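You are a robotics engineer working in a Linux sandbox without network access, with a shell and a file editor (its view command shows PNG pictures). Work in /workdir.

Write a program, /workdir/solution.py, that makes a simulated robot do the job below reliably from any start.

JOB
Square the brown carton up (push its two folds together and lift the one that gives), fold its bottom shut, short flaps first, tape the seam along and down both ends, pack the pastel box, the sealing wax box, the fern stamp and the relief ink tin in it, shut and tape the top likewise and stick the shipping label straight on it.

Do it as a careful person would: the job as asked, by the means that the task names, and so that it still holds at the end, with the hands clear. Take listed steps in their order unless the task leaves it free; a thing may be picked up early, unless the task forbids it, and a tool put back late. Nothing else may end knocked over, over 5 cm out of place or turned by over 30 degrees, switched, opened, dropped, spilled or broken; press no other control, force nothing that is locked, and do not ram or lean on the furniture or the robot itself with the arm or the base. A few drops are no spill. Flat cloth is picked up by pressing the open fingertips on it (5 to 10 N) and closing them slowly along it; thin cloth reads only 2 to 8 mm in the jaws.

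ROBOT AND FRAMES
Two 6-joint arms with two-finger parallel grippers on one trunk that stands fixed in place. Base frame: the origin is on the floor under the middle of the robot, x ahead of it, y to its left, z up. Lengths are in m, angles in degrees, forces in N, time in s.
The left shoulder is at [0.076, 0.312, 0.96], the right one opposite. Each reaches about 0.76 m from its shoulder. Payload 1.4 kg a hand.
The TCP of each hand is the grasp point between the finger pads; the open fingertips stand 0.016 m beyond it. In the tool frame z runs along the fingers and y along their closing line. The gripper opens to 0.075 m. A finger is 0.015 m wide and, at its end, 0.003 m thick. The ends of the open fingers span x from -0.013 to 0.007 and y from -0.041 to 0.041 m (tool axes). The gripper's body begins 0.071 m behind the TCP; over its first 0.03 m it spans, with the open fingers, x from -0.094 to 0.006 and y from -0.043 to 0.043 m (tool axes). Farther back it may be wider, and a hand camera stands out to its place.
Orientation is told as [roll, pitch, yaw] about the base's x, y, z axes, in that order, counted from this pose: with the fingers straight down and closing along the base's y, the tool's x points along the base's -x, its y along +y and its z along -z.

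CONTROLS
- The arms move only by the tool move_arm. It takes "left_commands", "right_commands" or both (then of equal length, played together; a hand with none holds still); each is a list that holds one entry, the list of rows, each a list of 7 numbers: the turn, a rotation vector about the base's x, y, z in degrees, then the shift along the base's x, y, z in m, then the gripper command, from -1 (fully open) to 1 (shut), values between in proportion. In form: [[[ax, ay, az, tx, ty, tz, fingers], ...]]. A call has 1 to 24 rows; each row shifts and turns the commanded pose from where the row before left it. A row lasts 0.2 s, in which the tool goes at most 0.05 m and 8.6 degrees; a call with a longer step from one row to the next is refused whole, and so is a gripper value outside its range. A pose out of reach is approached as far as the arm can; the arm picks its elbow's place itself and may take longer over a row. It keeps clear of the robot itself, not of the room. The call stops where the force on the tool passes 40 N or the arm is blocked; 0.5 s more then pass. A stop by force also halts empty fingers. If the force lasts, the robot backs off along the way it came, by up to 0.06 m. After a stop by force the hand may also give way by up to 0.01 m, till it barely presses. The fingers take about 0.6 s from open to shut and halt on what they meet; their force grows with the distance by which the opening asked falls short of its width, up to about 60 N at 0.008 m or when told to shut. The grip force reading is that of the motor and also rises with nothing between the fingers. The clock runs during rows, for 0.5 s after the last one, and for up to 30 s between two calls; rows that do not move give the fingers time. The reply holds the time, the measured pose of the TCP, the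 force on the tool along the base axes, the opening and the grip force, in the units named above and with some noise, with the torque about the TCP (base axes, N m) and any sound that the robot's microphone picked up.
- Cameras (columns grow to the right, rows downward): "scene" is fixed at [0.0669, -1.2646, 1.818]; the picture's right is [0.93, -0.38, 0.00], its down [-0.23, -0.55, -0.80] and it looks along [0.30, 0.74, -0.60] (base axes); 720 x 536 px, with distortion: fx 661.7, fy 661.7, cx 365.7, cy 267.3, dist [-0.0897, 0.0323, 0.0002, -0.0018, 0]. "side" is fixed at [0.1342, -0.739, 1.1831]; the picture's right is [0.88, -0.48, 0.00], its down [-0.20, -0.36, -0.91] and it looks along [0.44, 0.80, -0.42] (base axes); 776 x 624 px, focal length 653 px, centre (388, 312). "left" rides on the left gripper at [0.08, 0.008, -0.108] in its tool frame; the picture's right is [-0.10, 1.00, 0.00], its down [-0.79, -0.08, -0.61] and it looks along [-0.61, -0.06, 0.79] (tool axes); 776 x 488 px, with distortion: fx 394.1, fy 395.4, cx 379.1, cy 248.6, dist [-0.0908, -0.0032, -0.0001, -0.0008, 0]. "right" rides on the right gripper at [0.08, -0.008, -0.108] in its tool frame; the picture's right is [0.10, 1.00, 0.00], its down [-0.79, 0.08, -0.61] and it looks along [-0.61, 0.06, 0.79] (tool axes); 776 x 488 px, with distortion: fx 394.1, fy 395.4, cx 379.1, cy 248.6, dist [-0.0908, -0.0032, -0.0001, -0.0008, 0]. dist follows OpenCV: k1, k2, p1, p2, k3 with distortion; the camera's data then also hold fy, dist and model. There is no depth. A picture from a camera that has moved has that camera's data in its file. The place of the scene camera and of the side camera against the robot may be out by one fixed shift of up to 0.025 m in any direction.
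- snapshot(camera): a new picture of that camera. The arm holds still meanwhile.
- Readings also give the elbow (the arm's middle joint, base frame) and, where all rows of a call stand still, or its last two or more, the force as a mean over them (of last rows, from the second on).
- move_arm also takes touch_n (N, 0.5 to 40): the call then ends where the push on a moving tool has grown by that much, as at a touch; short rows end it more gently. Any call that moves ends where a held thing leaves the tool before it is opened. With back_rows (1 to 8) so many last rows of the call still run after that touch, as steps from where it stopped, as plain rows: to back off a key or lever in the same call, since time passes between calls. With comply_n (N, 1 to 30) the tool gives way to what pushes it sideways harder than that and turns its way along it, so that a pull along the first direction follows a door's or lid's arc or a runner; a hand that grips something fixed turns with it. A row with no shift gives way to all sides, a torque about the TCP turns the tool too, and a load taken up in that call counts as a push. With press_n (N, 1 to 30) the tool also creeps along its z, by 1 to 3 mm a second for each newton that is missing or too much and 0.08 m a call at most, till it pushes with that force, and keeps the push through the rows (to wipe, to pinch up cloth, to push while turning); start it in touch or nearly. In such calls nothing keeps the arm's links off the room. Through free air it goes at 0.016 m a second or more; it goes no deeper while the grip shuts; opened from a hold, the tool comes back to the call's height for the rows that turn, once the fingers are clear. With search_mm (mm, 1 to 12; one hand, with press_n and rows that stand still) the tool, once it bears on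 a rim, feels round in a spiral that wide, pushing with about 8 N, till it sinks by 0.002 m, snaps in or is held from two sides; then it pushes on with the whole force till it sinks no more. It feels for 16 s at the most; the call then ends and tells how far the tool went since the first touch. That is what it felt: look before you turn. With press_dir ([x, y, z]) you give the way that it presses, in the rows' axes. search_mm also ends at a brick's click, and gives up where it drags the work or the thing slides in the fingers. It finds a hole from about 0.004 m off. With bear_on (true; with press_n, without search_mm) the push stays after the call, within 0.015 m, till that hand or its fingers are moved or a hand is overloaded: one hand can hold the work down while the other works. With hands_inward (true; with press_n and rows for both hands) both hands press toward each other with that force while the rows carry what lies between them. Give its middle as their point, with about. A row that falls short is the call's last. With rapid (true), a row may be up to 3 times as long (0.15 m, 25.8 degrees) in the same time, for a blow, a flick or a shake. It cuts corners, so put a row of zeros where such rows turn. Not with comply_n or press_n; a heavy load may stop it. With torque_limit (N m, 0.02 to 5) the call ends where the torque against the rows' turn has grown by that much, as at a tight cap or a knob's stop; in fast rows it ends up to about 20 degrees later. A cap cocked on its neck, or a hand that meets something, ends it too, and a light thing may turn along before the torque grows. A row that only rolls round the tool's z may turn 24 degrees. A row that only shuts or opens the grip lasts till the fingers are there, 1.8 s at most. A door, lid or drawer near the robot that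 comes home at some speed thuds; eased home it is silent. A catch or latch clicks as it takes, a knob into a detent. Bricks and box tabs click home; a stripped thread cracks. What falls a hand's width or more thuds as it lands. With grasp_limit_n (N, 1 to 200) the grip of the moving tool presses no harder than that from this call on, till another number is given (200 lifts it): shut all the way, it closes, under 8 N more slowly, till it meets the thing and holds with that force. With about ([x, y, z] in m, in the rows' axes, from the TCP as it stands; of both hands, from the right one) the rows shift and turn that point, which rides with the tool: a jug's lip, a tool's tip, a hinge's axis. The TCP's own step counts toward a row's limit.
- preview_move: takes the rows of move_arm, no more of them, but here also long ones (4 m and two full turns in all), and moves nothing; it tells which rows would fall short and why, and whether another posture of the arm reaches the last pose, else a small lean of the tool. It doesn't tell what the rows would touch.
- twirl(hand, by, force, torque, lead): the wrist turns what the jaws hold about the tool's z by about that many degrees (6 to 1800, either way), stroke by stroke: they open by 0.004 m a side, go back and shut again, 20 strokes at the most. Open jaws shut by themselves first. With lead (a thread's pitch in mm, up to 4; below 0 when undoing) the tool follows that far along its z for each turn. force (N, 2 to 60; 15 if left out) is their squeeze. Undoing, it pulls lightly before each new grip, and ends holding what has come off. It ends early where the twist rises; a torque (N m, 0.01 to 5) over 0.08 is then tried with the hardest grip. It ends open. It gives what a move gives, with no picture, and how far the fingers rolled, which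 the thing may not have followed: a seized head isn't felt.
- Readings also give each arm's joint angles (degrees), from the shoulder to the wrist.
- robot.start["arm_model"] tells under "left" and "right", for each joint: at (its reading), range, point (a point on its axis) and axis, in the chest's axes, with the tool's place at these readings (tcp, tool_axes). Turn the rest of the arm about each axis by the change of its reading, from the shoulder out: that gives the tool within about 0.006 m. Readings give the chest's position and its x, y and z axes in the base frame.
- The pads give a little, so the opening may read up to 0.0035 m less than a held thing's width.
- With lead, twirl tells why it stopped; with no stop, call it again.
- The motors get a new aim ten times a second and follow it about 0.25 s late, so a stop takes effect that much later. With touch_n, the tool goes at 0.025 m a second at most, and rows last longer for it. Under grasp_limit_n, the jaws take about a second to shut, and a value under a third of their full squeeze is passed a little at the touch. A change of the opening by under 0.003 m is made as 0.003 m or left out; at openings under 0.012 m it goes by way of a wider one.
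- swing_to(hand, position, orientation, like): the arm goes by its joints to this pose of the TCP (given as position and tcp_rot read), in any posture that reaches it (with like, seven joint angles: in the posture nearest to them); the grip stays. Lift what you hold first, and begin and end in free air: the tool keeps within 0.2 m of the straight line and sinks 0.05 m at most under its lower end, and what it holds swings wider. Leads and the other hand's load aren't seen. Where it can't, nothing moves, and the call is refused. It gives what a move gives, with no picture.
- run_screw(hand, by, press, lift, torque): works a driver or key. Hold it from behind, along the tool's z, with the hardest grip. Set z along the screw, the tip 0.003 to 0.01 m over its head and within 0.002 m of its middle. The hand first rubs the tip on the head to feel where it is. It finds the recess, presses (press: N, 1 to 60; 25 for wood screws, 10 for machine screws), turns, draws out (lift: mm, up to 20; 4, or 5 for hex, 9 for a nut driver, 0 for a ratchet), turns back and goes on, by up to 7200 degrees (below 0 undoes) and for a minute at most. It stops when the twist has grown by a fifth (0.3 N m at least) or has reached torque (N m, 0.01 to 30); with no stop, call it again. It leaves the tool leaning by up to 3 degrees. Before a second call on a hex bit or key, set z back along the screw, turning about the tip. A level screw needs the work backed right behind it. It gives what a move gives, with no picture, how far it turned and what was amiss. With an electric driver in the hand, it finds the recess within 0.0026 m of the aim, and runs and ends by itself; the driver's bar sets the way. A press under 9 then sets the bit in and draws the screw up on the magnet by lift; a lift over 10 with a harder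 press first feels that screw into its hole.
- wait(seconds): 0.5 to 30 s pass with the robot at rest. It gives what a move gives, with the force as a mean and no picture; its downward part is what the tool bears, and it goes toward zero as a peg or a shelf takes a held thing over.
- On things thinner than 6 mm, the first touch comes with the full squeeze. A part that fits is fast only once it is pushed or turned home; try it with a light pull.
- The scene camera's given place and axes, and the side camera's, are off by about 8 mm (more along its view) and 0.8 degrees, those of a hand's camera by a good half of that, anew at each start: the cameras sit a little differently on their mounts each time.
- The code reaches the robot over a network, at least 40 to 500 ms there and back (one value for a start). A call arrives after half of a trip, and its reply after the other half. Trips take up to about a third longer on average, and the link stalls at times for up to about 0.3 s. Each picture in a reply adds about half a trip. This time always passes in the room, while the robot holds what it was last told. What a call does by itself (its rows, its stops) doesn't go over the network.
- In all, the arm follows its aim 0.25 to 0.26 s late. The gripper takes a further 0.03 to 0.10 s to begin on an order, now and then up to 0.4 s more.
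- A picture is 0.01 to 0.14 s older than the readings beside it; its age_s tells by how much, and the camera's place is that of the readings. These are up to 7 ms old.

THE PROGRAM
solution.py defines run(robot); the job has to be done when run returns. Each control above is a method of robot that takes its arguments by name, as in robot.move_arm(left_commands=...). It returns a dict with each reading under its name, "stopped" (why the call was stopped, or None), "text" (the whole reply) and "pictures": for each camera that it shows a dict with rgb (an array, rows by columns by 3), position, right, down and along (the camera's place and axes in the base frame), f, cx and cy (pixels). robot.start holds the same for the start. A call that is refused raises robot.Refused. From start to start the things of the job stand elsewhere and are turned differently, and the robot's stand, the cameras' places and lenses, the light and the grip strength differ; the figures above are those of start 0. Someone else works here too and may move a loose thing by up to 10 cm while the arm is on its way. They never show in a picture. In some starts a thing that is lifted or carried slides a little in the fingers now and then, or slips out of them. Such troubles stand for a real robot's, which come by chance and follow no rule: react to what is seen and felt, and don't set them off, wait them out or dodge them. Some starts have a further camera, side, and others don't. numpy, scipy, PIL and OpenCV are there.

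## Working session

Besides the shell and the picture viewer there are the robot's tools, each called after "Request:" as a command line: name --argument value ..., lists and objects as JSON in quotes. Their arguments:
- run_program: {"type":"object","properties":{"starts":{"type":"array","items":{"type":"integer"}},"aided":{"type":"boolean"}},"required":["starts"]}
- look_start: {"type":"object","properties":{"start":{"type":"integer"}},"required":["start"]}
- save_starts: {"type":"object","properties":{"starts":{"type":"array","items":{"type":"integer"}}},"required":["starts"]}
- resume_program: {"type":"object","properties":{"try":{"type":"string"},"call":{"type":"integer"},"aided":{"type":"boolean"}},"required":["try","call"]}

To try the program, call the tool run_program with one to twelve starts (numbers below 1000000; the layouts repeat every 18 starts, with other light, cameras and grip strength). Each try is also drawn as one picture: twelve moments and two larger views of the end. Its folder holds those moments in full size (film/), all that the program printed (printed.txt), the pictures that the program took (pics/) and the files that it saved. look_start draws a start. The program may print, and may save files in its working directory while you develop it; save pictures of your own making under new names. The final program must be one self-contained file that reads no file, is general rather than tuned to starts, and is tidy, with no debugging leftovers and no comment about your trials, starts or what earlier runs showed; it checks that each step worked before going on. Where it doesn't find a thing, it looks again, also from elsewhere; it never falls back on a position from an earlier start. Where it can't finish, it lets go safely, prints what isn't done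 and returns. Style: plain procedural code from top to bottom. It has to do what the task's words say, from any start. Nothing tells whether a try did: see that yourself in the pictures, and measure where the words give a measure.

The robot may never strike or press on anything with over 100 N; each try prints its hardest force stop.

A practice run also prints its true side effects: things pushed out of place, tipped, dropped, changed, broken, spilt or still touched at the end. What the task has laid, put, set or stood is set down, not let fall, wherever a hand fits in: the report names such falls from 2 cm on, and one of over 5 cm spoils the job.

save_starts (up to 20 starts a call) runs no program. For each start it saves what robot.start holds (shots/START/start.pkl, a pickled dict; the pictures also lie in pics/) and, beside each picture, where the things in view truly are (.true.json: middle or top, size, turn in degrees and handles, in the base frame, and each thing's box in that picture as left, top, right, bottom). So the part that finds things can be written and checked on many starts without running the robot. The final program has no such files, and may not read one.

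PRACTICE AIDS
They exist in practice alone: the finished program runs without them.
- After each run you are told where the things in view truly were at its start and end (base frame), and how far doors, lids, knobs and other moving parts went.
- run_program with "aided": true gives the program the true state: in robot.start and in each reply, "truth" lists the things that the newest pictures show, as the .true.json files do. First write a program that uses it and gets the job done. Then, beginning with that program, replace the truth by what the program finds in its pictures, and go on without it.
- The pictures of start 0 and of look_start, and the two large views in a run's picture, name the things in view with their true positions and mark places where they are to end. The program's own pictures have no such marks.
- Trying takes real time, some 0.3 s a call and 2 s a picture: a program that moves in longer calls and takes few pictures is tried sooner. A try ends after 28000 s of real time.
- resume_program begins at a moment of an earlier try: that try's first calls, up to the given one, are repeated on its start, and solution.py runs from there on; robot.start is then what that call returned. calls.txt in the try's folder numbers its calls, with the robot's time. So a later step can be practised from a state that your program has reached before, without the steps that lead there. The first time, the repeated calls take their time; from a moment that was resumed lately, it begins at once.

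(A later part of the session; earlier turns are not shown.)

Request:
run_program --starts '[72,76,57,65,48]' --aided true

```text
start 72: the program ran to its end; ended at 653 s after 299 calls; force stops 0; side effects: none; picture: runs/083_start72/film.png
truly, at the start (base frame, m): brown carton middle [0.54, -0.063, 0.722], turned -111.0 degrees; pastel box middle [0.405, 0.252, 0.731], turned -26.0 degrees; brown carton inside top [0.498, -0.047, 0.793], turned -111.0 degrees; sealing wax box middle [0.414, 0.148, 0.73], turned -4.0 degrees; fern stamp middle [0.572, 0.229, 0.732], turned -149.0 degrees; relief ink tin middle [0.535, 0.124, 0.737], turned 62.0 degrees; shipping label middle [0.703, 0.185, 0.795], turned -78.0 degrees; brown carton back bottom flap middle [0.409, -0.163, 0.731], turned to 0.0 degrees (shut 90.0, open 0.0); brown carton right bottom flap middle [0.4, -0.197, 0.724], turned to -0.0 degrees (shut 90.0, open 0.0); brown carton front bottom flap middle [0.459, -0.032, 0.722], turned to 0.0 degrees (shut 90.0, open 0.0); brown carton left bottom flap middle [0.476, -0.001, 0.728], turned to 0.0 degrees (shut 90.0, open 0.0); brown carton back wall middle [0.489, -0.194, 0.731], turned to 178.0 degrees (shut 90.0, open 0.0); brown carton right wall middle [0.477, -0.227, 0.724], turned to 2.0 degrees (shut 90.0, open 0.0); brown carton left wall middle [0.553, -0.031, 0.728], turned to 2.0 degrees (shut 90.0, open 0.0); brown carton back top flap middle [0.57, -0.225, 0.731], turned to 0.0 degrees (shut 90.0, open 0.0)
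truly, at the end (base frame, m): brown carton middle [0.396, -0.212, 0.841], turned -45.0 degrees; pastel box middle [0.405, 0.252, 0.731], turned -26.0 degrees; brown carton inside top [0.446, -0.161, 0.886], turned -45.0 degrees; sealing wax box middle [0.519, 0.334, 0.73], turned 3.0 degrees; fern stamp middle [0.572, 0.229, 0.732], turned -149.0 degrees; relief ink tin middle [0.41, 0.391, 0.737], turned 2.0 degrees; shipping label middle [0.703, 0.185, 0.795], turned -78.0 degrees; red tape gun middle [0.535, -0.505, 0.749], turned 38.0 degrees; brown carton right wall middle [0.525, -0.239, 0.841], turned to 87.3 degrees (shut 90.0, open 0.0); brown carton right top flap middle [0.524, -0.239, 0.759], turned to -0.0 degrees (shut 90.0, open 0.0); brown carton right bottom flap middle [0.5, -0.213, 0.889], turned to 88.7 degrees (shut 90.0, open 0.0); brown carton left bottom flap middle [0.397, -0.115, 0.889], turned to 88.7 degrees (shut 90.0, open 0.0); brown carton front top flap middle [0.396, -0.212, 0.755], turned to 1.0 degrees (shut 90.0, open 0.0); brown carton left wall middle [0.373, -0.088, 0.841], turned to 87.3 degrees (shut 90.0, open 0.0); brown carton front bottom flap middle [0.416, -0.192, 0.914], turned to 52.9 degrees (shut 90.0, open 0.0); brown carton back bottom flap middle [0.481, -0.135, 0.914], turned to 52.8 degrees (shut 90.0, open 0.0)
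truly, parts that move: brown carton back bottom flap turns from 90 (shut) to 0 (open) degrees: 0 at the start, -7.9 to 90.3 on the way, 52.8 at the end; brown carton right bottom flap turns from 90 (shut) to 0 (open) degrees: -0 at the start, -1.5 to 145.7 on the way, 88.7 at the end; brown carton front bottom flap turns from 90 (shut) to 0 (open) degrees: 0 at the start, -3.9 to 90.4 on the way, 52.9 at the end; brown carton left bottom flap turns from 90 (shut) to 0 (open) degrees: 0 at the start, 0 to 146.1 on the way, 88.7 at the end; brown carton back wall turns from 90 (shut) to 0 (open) degrees: 178 at the start, 45 to 178 on the way, 92.7 at the end; brown carton right wall turns from 90 (shut) to 0 (open) degrees: 2 at the start, 2 to 135 on the way, 87.3 at the end; brown carton left wall turns from 90 (shut) to 0 (open) degrees: 2 at the start, 2 to 135 on the way, 87.3 at the end; brown carton back top flap turns from 90 (shut) to 0 (open) degrees: 0 at the start, -1.6 to 1.8 on the way, 1.5 at the end
shut and tape: a pose is out of reach
shut and tape: a pose is out of reach
shut and tape: a pose is out of reach
shut and tape: a pose is out of reach
Giving up: shut and tape
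Not done: shutting and taping its bottom, packing the pastel box, packing the sealing wax box, packing the fern stamp, packing the relief ink tin, shutting and taping its top, sticking the label on

start 76: the program ran to its end; ended at 1452 s after 714 calls; force stops 0; side effects: none; picture: runs/083_start76/film.png
truly, at the start (base frame, m): brown carton middle [0.368, -0.153, 0.722], turned -93.0 degrees; pastel box middle [0.257, 0.189, 0.731], turned -87.0 degrees; brown carton inside top [0.324, -0.15, 0.793], turned -93.0 degrees; sealing wax box middle [0.43, 0.189, 0.73], turned 39.0 degrees; fern stamp middle [0.311, 0.091, 0.732], turned 36.0 degrees; relief ink tin middle [0.406, 0.066, 0.737], turned 120.0 degrees; shipping label middle [0.543, 0.07, 0.795], turned -75.0 degrees; brown carton left bottom flap middle [0.288, -0.113, 0.728], turned to 0.0 degrees (shut 90.0, open 0.0); brown carton front bottom flap middle [0.282, -0.148, 0.722], turned to 0.0 degrees (shut 90.0, open 0.0); brown carton left wall middle [0.37, -0.118, 0.728], turned to 2.0 degrees (shut 90.0, open 0.0); brown carton back bottom flap middle [0.274, -0.287, 0.731], turned to 0.0 degrees (shut 90.0, open 0.0); brown carton left top flap middle [0.453, -0.123, 0.728], turned to 0.0 degrees (shut 90.0, open 0.0); brown carton back wall middle [0.36, -0.293, 0.731], turned to 178.0 degrees (shut 90.0, open 0.0); brown carton front top flap middle [0.454, -0.158, 0.722], turned to 0.0 degrees (shut 90.0, open 0.0); brown carton right bottom flap middle [0.275, -0.323, 0.724], turned to -0.0 degrees (shut 90.0, open 0.0); brown carton right wall middle [0.358, -0.328, 0.724], turned to 2.0 degrees (shut 90.0, open 0.0)
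truly, at the end (base frame, m): brown carton middle [0.492, -0.187, 0.772], turned -53.0 degrees; pastel box middle [0.387, -0.196, 0.738], turned 41.0 degrees; brown carton inside top [0.435, -0.231, 0.728], turned -53.0 degrees; sealing wax box middle [0.46, -0.298, 0.737], turned 33.0 degrees; fern stamp middle [0.411, -0.255, 0.735], turned 127.0 degrees; relief ink tin middle [0.424, -0.244, 0.765], turned 114.0 degrees; shipping label middle [0.408, -0.243, 0.825], turned -142.0 degrees; brown carton back top flap middle [0.41, -0.258, 0.823], turned to 90.0 degrees (shut 90.0, open 0.0); brown carton left top flap middle [0.395, -0.176, 0.819], turned to 89.9 degrees (shut 90.0, open 0.0); brown carton back wall middle [0.382, -0.279, 0.772], turned to 92.8 degrees (shut 90.0, open 0.0); brown carton right top flap middle [0.479, -0.291, 0.819], turned to 89.9 degrees (shut 90.0, open 0.0); brown carton front top flap middle [0.463, -0.209, 0.823], turned to 90.2 degrees (shut 90.0, open 0.0); brown carton left wall middle [0.372, -0.148, 0.772], turned to 87.2 degrees (shut 90.0, open 0.0); brown carton back bottom flap middle [0.41, -0.258, 0.722], turned to 90.0 degrees (shut 90.0, open 0.0); brown carton right wall middle [0.502, -0.318, 0.772], turned to 87.2 degrees (shut 90.0, open 0.0); brown carton left bottom flap middle [0.395, -0.176, 0.725], turned to 89.7 degrees (shut 90.0, open 0.0)
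truly, parts that move: brown carton left bottom flap turns from 90 (shut) to 0 (open) degrees: 0 at the start, 0 to 145.1 on the way, 89.7 at the end; brown carton front bottom flap turns from 90 (shut) to 0 (open) degrees: 0 at the start, -4.5 to 90.3 on the way, 90 at the end; brown carton left wall turns from 90 (shut) to 0 (open) degrees: 2 at the start, 2 to 135 on the way, 87.2 at the end; brown carton back bottom flap turns from 90 (shut) to 0 (open) degrees: 0 at the start, -9.8 to 90.3 on the way, 90 at the end; brown carton left top flap turns from 90 (shut) to 0 (open) degrees: 0 at the start, -1.5 to 144.6 on the way, 89.9 at the end; brown carton back wall turns from 90 (shut) to 0 (open) degrees: 178 at the start, 45 to 178 on the way, 92.8 at the end; brown carton front top flap turns from 90 (shut) to 0 (open) degrees: 0 at the start, -7.6 to 90.3 on the way, 90.2 at the end; brown carton right bottom flap turns from 90 (shut) to 0 (open) degrees: -0 at the start, -0.6 to 143.9 on the way, 89.7 at the end
The job is done.

start 57: the program ran to its end; ended at 1729 s after 756 calls; force stops 0; side effects: none; picture: runs/083_start57/film.png
truly, at the start (base frame, m): brown carton middle [0.488, -0.261, 0.722], turned -93.0 degrees; pastel box middle [0.567, -0.066, 0.731], turned -58.0 degrees; brown carton inside top [0.443, -0.258, 0.793], turned -93.0 degrees; sealing wax box middle [0.445, -0.05, 0.73], turned -168.0 degrees; fern stamp middle [0.546, 0.064, 0.732], turned -73.0 degrees; relief ink tin middle [0.717, -0.138, 0.737], turned 14.0 degrees; shipping label middle [0.702, -0.001, 0.795], turned -103.0 degrees; brown carton back bottom flap middle [0.394, -0.396, 0.731], turned to 0.0 degrees (shut 90.0, open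 0.0); brown carton right bottom flap middle [0.396, -0.431, 0.724], turned to -0.0 degrees (shut 90.0, open 0.0); brown carton back wall middle [0.48, -0.4, 0.731], turned to 178.0 degrees (shut 90.0, open 0.0); brown carton front bottom flap middle [0.401, -0.256, 0.722], turned to 0.0 degrees (shut 90.0, open 0.0); brown carton right wall middle [0.478, -0.436, 0.724], turned to 2.0 degrees (shut 90.0, open 0.0); brown carton left bottom flap middle [0.407, -0.221, 0.728], turned to 0.0 degrees (shut 90.0, open 0.0); brown carton left wall middle [0.489, -0.226, 0.728], turned to 2.0 degrees (shut 90.0, open 0.0); brown carton back top flap middle [0.566, -0.405, 0.731], turned to 0.0 degrees (shut 90.0, open 0.0); brown carton right top flap middle [0.56, -0.44, 0.724], turned to -0.0 degrees (shut 90.0, open 0.0)
truly, at the end (base frame, m): brown carton middle [0.517, -0.084, 0.772], turned -43.0 degrees; pastel box middle [0.414, -0.108, 0.738], turned 52.0 degrees; brown carton inside top [0.468, -0.136, 0.728], turned -43.0 degrees; sealing wax box middle [0.5, -0.194, 0.737], turned -136.0 degrees; fern stamp middle [0.448, -0.157, 0.735], turned -45.0 degrees; relief ink tin middle [0.448, -0.153, 0.765], turned -130.0 degrees; shipping label middle [0.702, -0.001, 0.795], turned -103.0 degrees; brown carton back top flap middle [0.442, -0.172, 0.844], turned to 53.2 degrees (shut 90.0, open 0.0); brown carton front top flap middle [0.497, -0.105, 0.844], turned to 53.2 degrees (shut 90.0, open 0.0); brown carton right top flap middle [0.521, -0.188, 0.82], turned to 89.0 degrees (shut 90.0, open 0.0); brown carton left top flap middle [0.419, -0.089, 0.82], turned to 88.6 degrees (shut 90.0, open 0.0); brown carton back wall middle [0.423, -0.193, 0.772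], turned to 92.6 degrees (shut 90.0, open 0.0); brown carton right wall middle [0.548, -0.212, 0.772], turned to 87.4 degrees (shut 90.0, open 0.0); brown carton left wall middle [0.392, -0.066, 0.772], turned to 87.4 degrees (shut 90.0, open 0.0); brown carton back bottom flap middle [0.447, -0.167, 0.722], turned to 90.0 degrees (shut 90.0, open 0.0); brown carton right bottom flap middle [0.521, -0.188, 0.725], turned to 89.7 degrees (shut 90.0, open 0.0)
truly, parts that move: brown carton back bottom flap turns from 90 (shut) to 0 (open) degrees: 0 at the start, -11.2 to 90.3 on the way, 90 at the end; brown carton right bottom flap turns from 90 (shut) to 0 (open) degrees: -0 at the start, -0.1 to 145.6 on the way, 89.7 at the end; brown carton back wall turns from 90 (shut) to 0 (open) degrees: 178 at the start, 45 to 178 on the way, 92.6 at the end; brown carton front bottom flap turns from 90 (shut) to 0 (open) degrees: 0 at the start, -3 to 90.3 on the way, 90 at the end; brown carton right wall turns from 90 (shut) to 0 (open) degrees: 2 at the start, 2 to 135 on the way, 87.4 at the end; brown carton left bottom flap turns from 90 (shut) to 0 (open) degrees: 0 at the start, -2.3 to 145.7 on the way, 89.7 at the end; brown carton left wall turns from 90 (shut) to 0 (open) degrees: 2 at the start, 2 to 135 on the way, 87.4 at the end; brown carton back top flap turns from 90 (shut) to 0 (open) degrees: 0 at the start, -1.4 to 90.3 on the way, 53.2 at the end
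shift: the hand does not hold what it should
shut and tape: an arm fell short of its way: out of reach
shut and tape: the long flaps do not stay down
shut and tape: the long flaps do not stay down
shut and tape: the long flaps do not stay down
shut and tape: the long flaps do not stay down
Giving up: shut and tape
Not done: shutting and taping its top, sticking the label on

start 65: the program ran to its end; ended at 1590 s after 793 calls; force stops 0; side effects: none; picture: runs/083_start65/film.png
truly, at the start (base frame, m): brown carton middle [0.335, -0.116, 0.722], turned -71.0 degrees; pastel box middle [0.259, 0.16, 0.731], turned -81.0 degrees; brown carton inside top [0.293, -0.13, 0.793], turned -71.0 degrees; sealing wax box middle [0.442, 0.176, 0.73], turned 179.0 degrees; fern stamp middle [0.441, 0.078, 0.732], turned 97.0 degrees; relief ink tin middle [0.255, 0.062, 0.737], turned 93.0 degrees; shipping label middle [0.526, 0.093, 0.795], turned -90.0 degrees; brown carton left wall middle [0.323, -0.083, 0.728], turned to 2.0 degrees (shut 90.0, open 0.0); brown carton left bottom flap middle [0.245, -0.109, 0.728], turned to 0.0 degrees (shut 90.0, open 0.0); brown carton front bottom flap middle [0.253, -0.144, 0.722], turned to 0.0 degrees (shut 90.0, open 0.0); brown carton left top flap middle [0.401, -0.056, 0.728], turned to 0.0 degrees (shut 90.0, open 0.0); brown carton front top flap middle [0.416, -0.088, 0.722], turned to 0.0 degrees (shut 90.0, open 0.0); brown carton back wall middle [0.38, -0.248, 0.731], turned to 178.0 degrees (shut 90.0, open 0.0); brown carton back bottom flap middle [0.298, -0.276, 0.731], turned to 0.0 degrees (shut 90.0, open 0.0); brown carton back top flap middle [0.462, -0.22, 0.731], turned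 to 0.0 degrees (shut 90.0, open 0.0); brown carton right wall middle [0.392, -0.282, 0.724], turned to 2.0 degrees (shut 90.0, open 0.0)
truly, at the end (base frame, m): brown carton middle [0.499, -0.173, 0.773], turned -53.0 degrees; pastel box middle [0.395, -0.177, 0.738], turned 43.0 degrees; brown carton inside top [0.441, -0.216, 0.728], turned -53.0 degrees; sealing wax box middle [0.468, -0.284, 0.737], turned -146.0 degrees; fern stamp middle [0.42, -0.23, 0.735], turned 128.0 degrees; relief ink tin middle [0.418, -0.233, 0.765], turned 134.0 degrees; shipping label middle [0.526, 0.093, 0.795], turned -90.0 degrees; red tape gun middle [0.441, -0.598, 0.749], turned 16.0 degrees; brown carton left top flap middle [0.402, -0.161, 0.82], turned to 88.7 degrees (shut 90.0, open 0.0); brown carton front top flap middle [0.476, -0.19, 0.845], turned to 52.9 degrees (shut 90.0, open 0.0); brown carton back top flap middle [0.411, -0.247, 0.845], turned to 53.1 degrees (shut 90.0, open 0.0); brown carton left wall middle [0.379, -0.133, 0.772], turned to 87.3 degrees (shut 90.0, open 0.0); brown carton right top flap middle [0.485, -0.276, 0.82], turned to 88.7 degrees (shut 90.0, open 0.0); brown carton back wall middle [0.388, -0.264, 0.772], turned to 92.7 degrees (shut 90.0, open 0.0); brown carton left bottom flap middle [0.402, -0.161, 0.726], turned to 89.7 degrees (shut 90.0, open 0.0); brown carton front bottom flap middle [0.47, -0.194, 0.722], turned to 89.9 degrees (shut 90.0, open 0.0)
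truly, parts that move: brown carton left wall turns from 90 (shut) to 0 (open) degrees: 2 at the start, 2 to 135 on the way, 87.3 at the end; brown carton left bottom flap turns from 90 (shut) to 0 (open) degrees: 0 at the start, -0.8 to 145.5 on the way, 89.7 at the end; brown carton front bottom flap turns from 90 (shut) to 0 (open) degrees: 0 at the start, -3.5 to 90.4 on the way, 89.9 at the end; brown carton left top flap turns from 90 (shut) to 0 (open) degrees: 0 at the start, -2.2 to 143.2 on the way, 88.7 at the end; brown carton front top flap turns from 90 (shut) to 0 (open) degrees: 0 at the start, -7 to 90.4 on the way, 52.9 at the end; brown carton back wall turns from 90 (shut) to 0 (open) degrees: 178 at the start, 45 to 178 on the way, 92.7 at the end; brown carton back bottom flap turns from 90 (shut) to 0 (open) degrees: 0 at the start, -5.8 to 90.3 on the way, 89.9 at the end; brown carton back top flap turns from 90 (shut) to 0 (open) degrees: 0 at the start, -1.6 to 90.3 on the way, 53.1 at the end
shift: an arm fell short of its way: stopped in row 3 (left hand): the held thing left the tool; the commanded pose is now the measured one
shut and tape: the gun has slid in the fingers
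shut and tape: the carton has moved
shut and tape: the carton has moved
shut and tape: the carton has moved
Giving up: shut and tape
Not done: shutting and taping its top, sticking the label on

start 48: the program ran to its end; ended at 1655 s after 815 calls; force stops 0; side effects: none; picture: runs/083_start48/film.png
truly, at the start (base frame, m): brown carton middle [0.517, -0.155, 0.722], turned -92.0 degrees; pastel box middle [0.363, 0.127, 0.731], turned -79.0 degrees; brown carton inside top [0.473, -0.153, 0.793], turned -92.0 degrees; sealing wax box middle [0.326, -0.002, 0.73], turned -115.0 degrees; fern stamp middle [0.446, 0.085, 0.732], turned -144.0 degrees; relief ink tin middle [0.331, -0.098, 0.737], turned -53.0 degrees; shipping label middle [0.537, 0.045, 0.795], turned -81.0 degrees; brown carton back bottom flap middle [0.425, -0.291, 0.731], turned to 0.0 degrees (shut 90.0, open 0.0); brown carton front bottom flap middle [0.431, -0.151, 0.722], turned to 0.0 degrees (shut 90.0, open 0.0); brown carton right bottom flap middle [0.427, -0.326, 0.724], turned to -0.0 degrees (shut 90.0, open 0.0); brown carton left bottom flap middle [0.436, -0.117, 0.728], turned to 0.0 degrees (shut 90.0, open 0.0); brown carton back wall middle [0.511, -0.295, 0.731], turned to 178.0 degrees (shut 90.0, open 0.0); brown carton right wall middle [0.51, -0.33, 0.724], turned to 2.0 degrees (shut 90.0, open 0.0); brown carton left wall middle [0.519, -0.12, 0.728], turned to 2.0 degrees (shut 90.0, open 0.0); brown carton back top flap middle [0.597, -0.299, 0.731], turned to 0.0 degrees (shut 90.0, open 0.0); brown carton front top flap middle [0.603, -0.159, 0.722], turned to 0.0 degrees (shut 90.0, open 0.0)
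truly, at the end (base frame, m): brown carton middle [0.491, -0.19, 0.772], turned -51.0 degrees; pastel box middle [0.385, -0.202, 0.738], turned 43.0 degrees; brown carton inside top [0.435, -0.235, 0.728], turned -51.0 degrees; sealing wax box middle [0.46, -0.302, 0.737], turned 36.0 degrees; fern stamp middle [0.41, -0.262, 0.735], turned -48.0 degrees; relief ink tin middle [0.415, -0.26, 0.765], turned -29.0 degrees; shipping label middle [0.495, -0.111, 0.72], turned -179.0 degrees; label feeder middle [0.588, 0.078, 0.757], turned -89.0 degrees; brown carton left wall middle [0.369, -0.155, 0.772], turned to 87.3 degrees (shut 90.0, open 0.0); brown carton left top flap middle [0.393, -0.182, 0.819], turned to 89.7 degrees (shut 90.0, open 0.0); brown carton front top flap middle [0.463, -0.212, 0.823], turned to 90.0 degrees (shut 90.0, open 0.0); brown carton left bottom flap middle [0.393, -0.182, 0.725], turned to 89.7 degrees (shut 90.0, open 0.0); brown carton front bottom flap middle [0.463, -0.212, 0.722], turned to 90.0 degrees (shut 90.0, open 0.0); cream twine cone middle [0.785, 0.037, 0.787], turned -90.0 degrees; brown carton back top flap middle [0.411, -0.263, 0.823], turned to 90.1 degrees (shut 90.0, open 0.0); brown carton back bottom flap middle [0.411, -0.263, 0.722], turned to 90.0 degrees (shut 90.0, open 0.0)
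truly, parts that move: brown carton back bottom flap turns from 90 (shut) to 0 (open) degrees: 0 at the start, -7.9 to 90.3 on the way, 90 at the end; brown carton front bottom flap turns from 90 (shut) to 0 (open) degrees: 0 at the start, -9.7 to 90.4 on the way, 90 at the end; brown carton right bottom flap turns from 90 (shut) to 0 (open) degrees: -0 at the start, -0.1 to 146 on the way, 89.7 at the end; brown carton left bottom flap turns from 90 (shut) to 0 (open) degrees: 0 at the start, 0 to 145.3 on the way, 89.7 at the end; brown carton back wall turns from 90 (shut) to 0 (open) degrees: 178 at the start, 45 to 178 on the way, 92.7 at the end; brown carton right wall turns from 90 (shut) to 0 (open) degrees: 2 at the start, 2 to 135 on the way, 87.3 at the end; brown carton left wall turns from 90 (shut) to 0 (open) degrees: 2 at the start, 2 to 135 on the way, 87.3 at the end; brown carton back top flap turns from 90 (shut) to 0 (open) degrees: 0 at the start, -1.1 to 90.4 on the way, 90.1 at the end
square up: an arm fell short of its way: stopped in row 5 (right hand): the held thing left the tool; the commanded pose is now the measured one
stick label: no way within reach to press the label
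stick label: a pose is out of reach
stick label: a pose is out of reach
stick label: a pose is out of reach
Giving up: stick label
Not done: sticking the label on
```

```bash
cd /workdir; wc -l p/*.py; cat /tmp/sim_all.txt | tail -80
```

```text
   478 p/1_motion.py
   359 p/2_vision.py
   266 p/3_finding.py
   159 p/4_goods.py
   477 p/5_carton.py
   273 p/6_tape.py
   186 p/7_pack.py
   124 p/8_run.py
    99 p/9_dev.py
  2421 total
  fold_long_flaps[42s] arms14@swing_flaps:407
  label 8,4,6,7,6,10,10,10,8,10,2,10,-7,10
  return_gun[21s] thingsr-28@lay_gun:62
  DONE
--- 6 t=1190 calls=451 pics=140 cpu=280
  fold_short_flaps[57s] arms4@fold_short_flaps:419
  fold_long_flaps[41s] arms13@swing_flaps:407
  fold_short_flaps[59s] arms3@fold_short_flaps:419
  fold_long_flaps[43s] arms14@swing_flaps:407
  label 7,4,6,9,7,10,10,10,6,10,-1,10,-10,10
  DONE
--- 7 t=1137 calls=433 pics=134 cpu=191
  fold_short_flaps[57s] arms4@fold_short_flaps:419
  fold_long_flaps[41s] arms13@swing_flaps:407
  topple[84s] easel0@transfer:267
  fold_short_flaps[59s] arms3@fold_short_flaps:419
  fold_long_flaps[43s] arms14@swing_flaps:407
  label 5,10,3,10,0,10,-5,6,-11,-23,-19,-23,-40,-23
  DONE
--- 8 t=1142 calls=432 pics=138 cpu=168
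  fold_short_flaps[55s] arms4@fold_short_flaps:419
  fold_long_flaps[40s] arms13@swing_flaps:407
  topple[84s] easel0@transfer:267
  fold_short_flaps[57s] arms3@fold_short_flaps:419
  fold_long_flaps[43s] arms14@swing_flaps:407
  label 10,10,10,10,10,10,10,10,10,10,8,10,1,6
  DONE
--- 9 t=1207 calls=465 pics=146 cpu=177
  fold_short_flaps[57s] arms3@swing_flaps:407
  fold_long_flaps[40s] arms13@swing_flaps:407
  fold_short_flaps[55s] arms3@fold_short_flaps:419
  fold_long_flaps[42s] arms14@swing_flaps:407
  label 8,6,7,10,9,10,9,10,4,10,-2,10,-11,5
  DONE
--- 10 t=1183 calls=444 pics=139 cpu=179
  fold_short_flaps[57s] arms4@fold_short_flaps:419
  fold_long_flaps[41s] arms13@swing_flaps:407
  pack[36s] lackl-24@carry:82
  fold_short_flaps[59s] arms3@fold_short_flaps:419
  fold_long_flaps[43s] arms14@swing_flaps:407
  label 10,6,10,10,10,10,10,10,10,10,9,10,9,10
  DONE
--- 11 t=1179 calls=455 pics=140 cpu=206
  fold_short_flaps[56s] arms4@fold_short_flaps:419
  fold_long_flaps[40s] arms13@swing_flaps:407
  fold_short_flaps[55s] arms3@fold_short_flaps:419
  spot tape the carton 440,-200,39 1
  fold_long_flaps[42s] arms14@swing_flaps:407
  spot tape the carton 440,-200,39 1
  tape_seam[120s] easel0@shut_flaps:190
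  label -2,-1,-2,6,2,10,5,10,-1,10,-9,10,-25,10
  DONE
--- 12 t=1171 calls=444 pics=140 cpu=202
  fold_short_flaps[57s] arms3@swing_flaps:407
  fold_long_flaps[41s] arms13@swing_flaps:407
  fold_short_flaps[56s] arms3@fold_short_flaps:419
  spot tape the carton 440,-240,36 1
  fold_long_flaps[41s] arms7@swing_flaps:407
  spot tape the carton 440,-240,37 2
  label 1,10,-1,10,-6,10,-11,10,-19,10,-37,-7,-58,-23
  DONE
--- 14 t=1165 calls=435 pics=138 cpu=223
  fold_short_flaps[57s] arms4@fold_short_flaps:419
  fold_long_flaps[41s] arms13@swing_flaps:407
  topple[84s] easel0@transfer:267
  fold_short_flaps[59s] arms3@fold_short_flaps:419
  fold_long_flaps[43s] arms14@swing_flaps:407
  label 10,10,10,10,10,10,10,10,10,10,5,10,-2,-5
  DONE
--- 16 t=1204 calls=460 pics=146 cpu=291
  lay_for_standing[34s] easel0@transfer:267
  fold_short_flaps[58s] arms4@swing_flaps:407
  fold_long_flaps[41s] arms13@swing_flaps:407
  tape_seam[121s] thingsl-3@run_tape:247
  pack[28s] trunkl-5@pick:61
  fold_short_flaps[56s] arms4@fold_short_flaps:419
  spot tape the carton 440,-240,36 1
  fold_long_flaps[41s] arms7@swing_flaps:407
  label -3,6,2,10,-2,10,-7,10,-15,10,-29,10,-62,-14
  DONE
```

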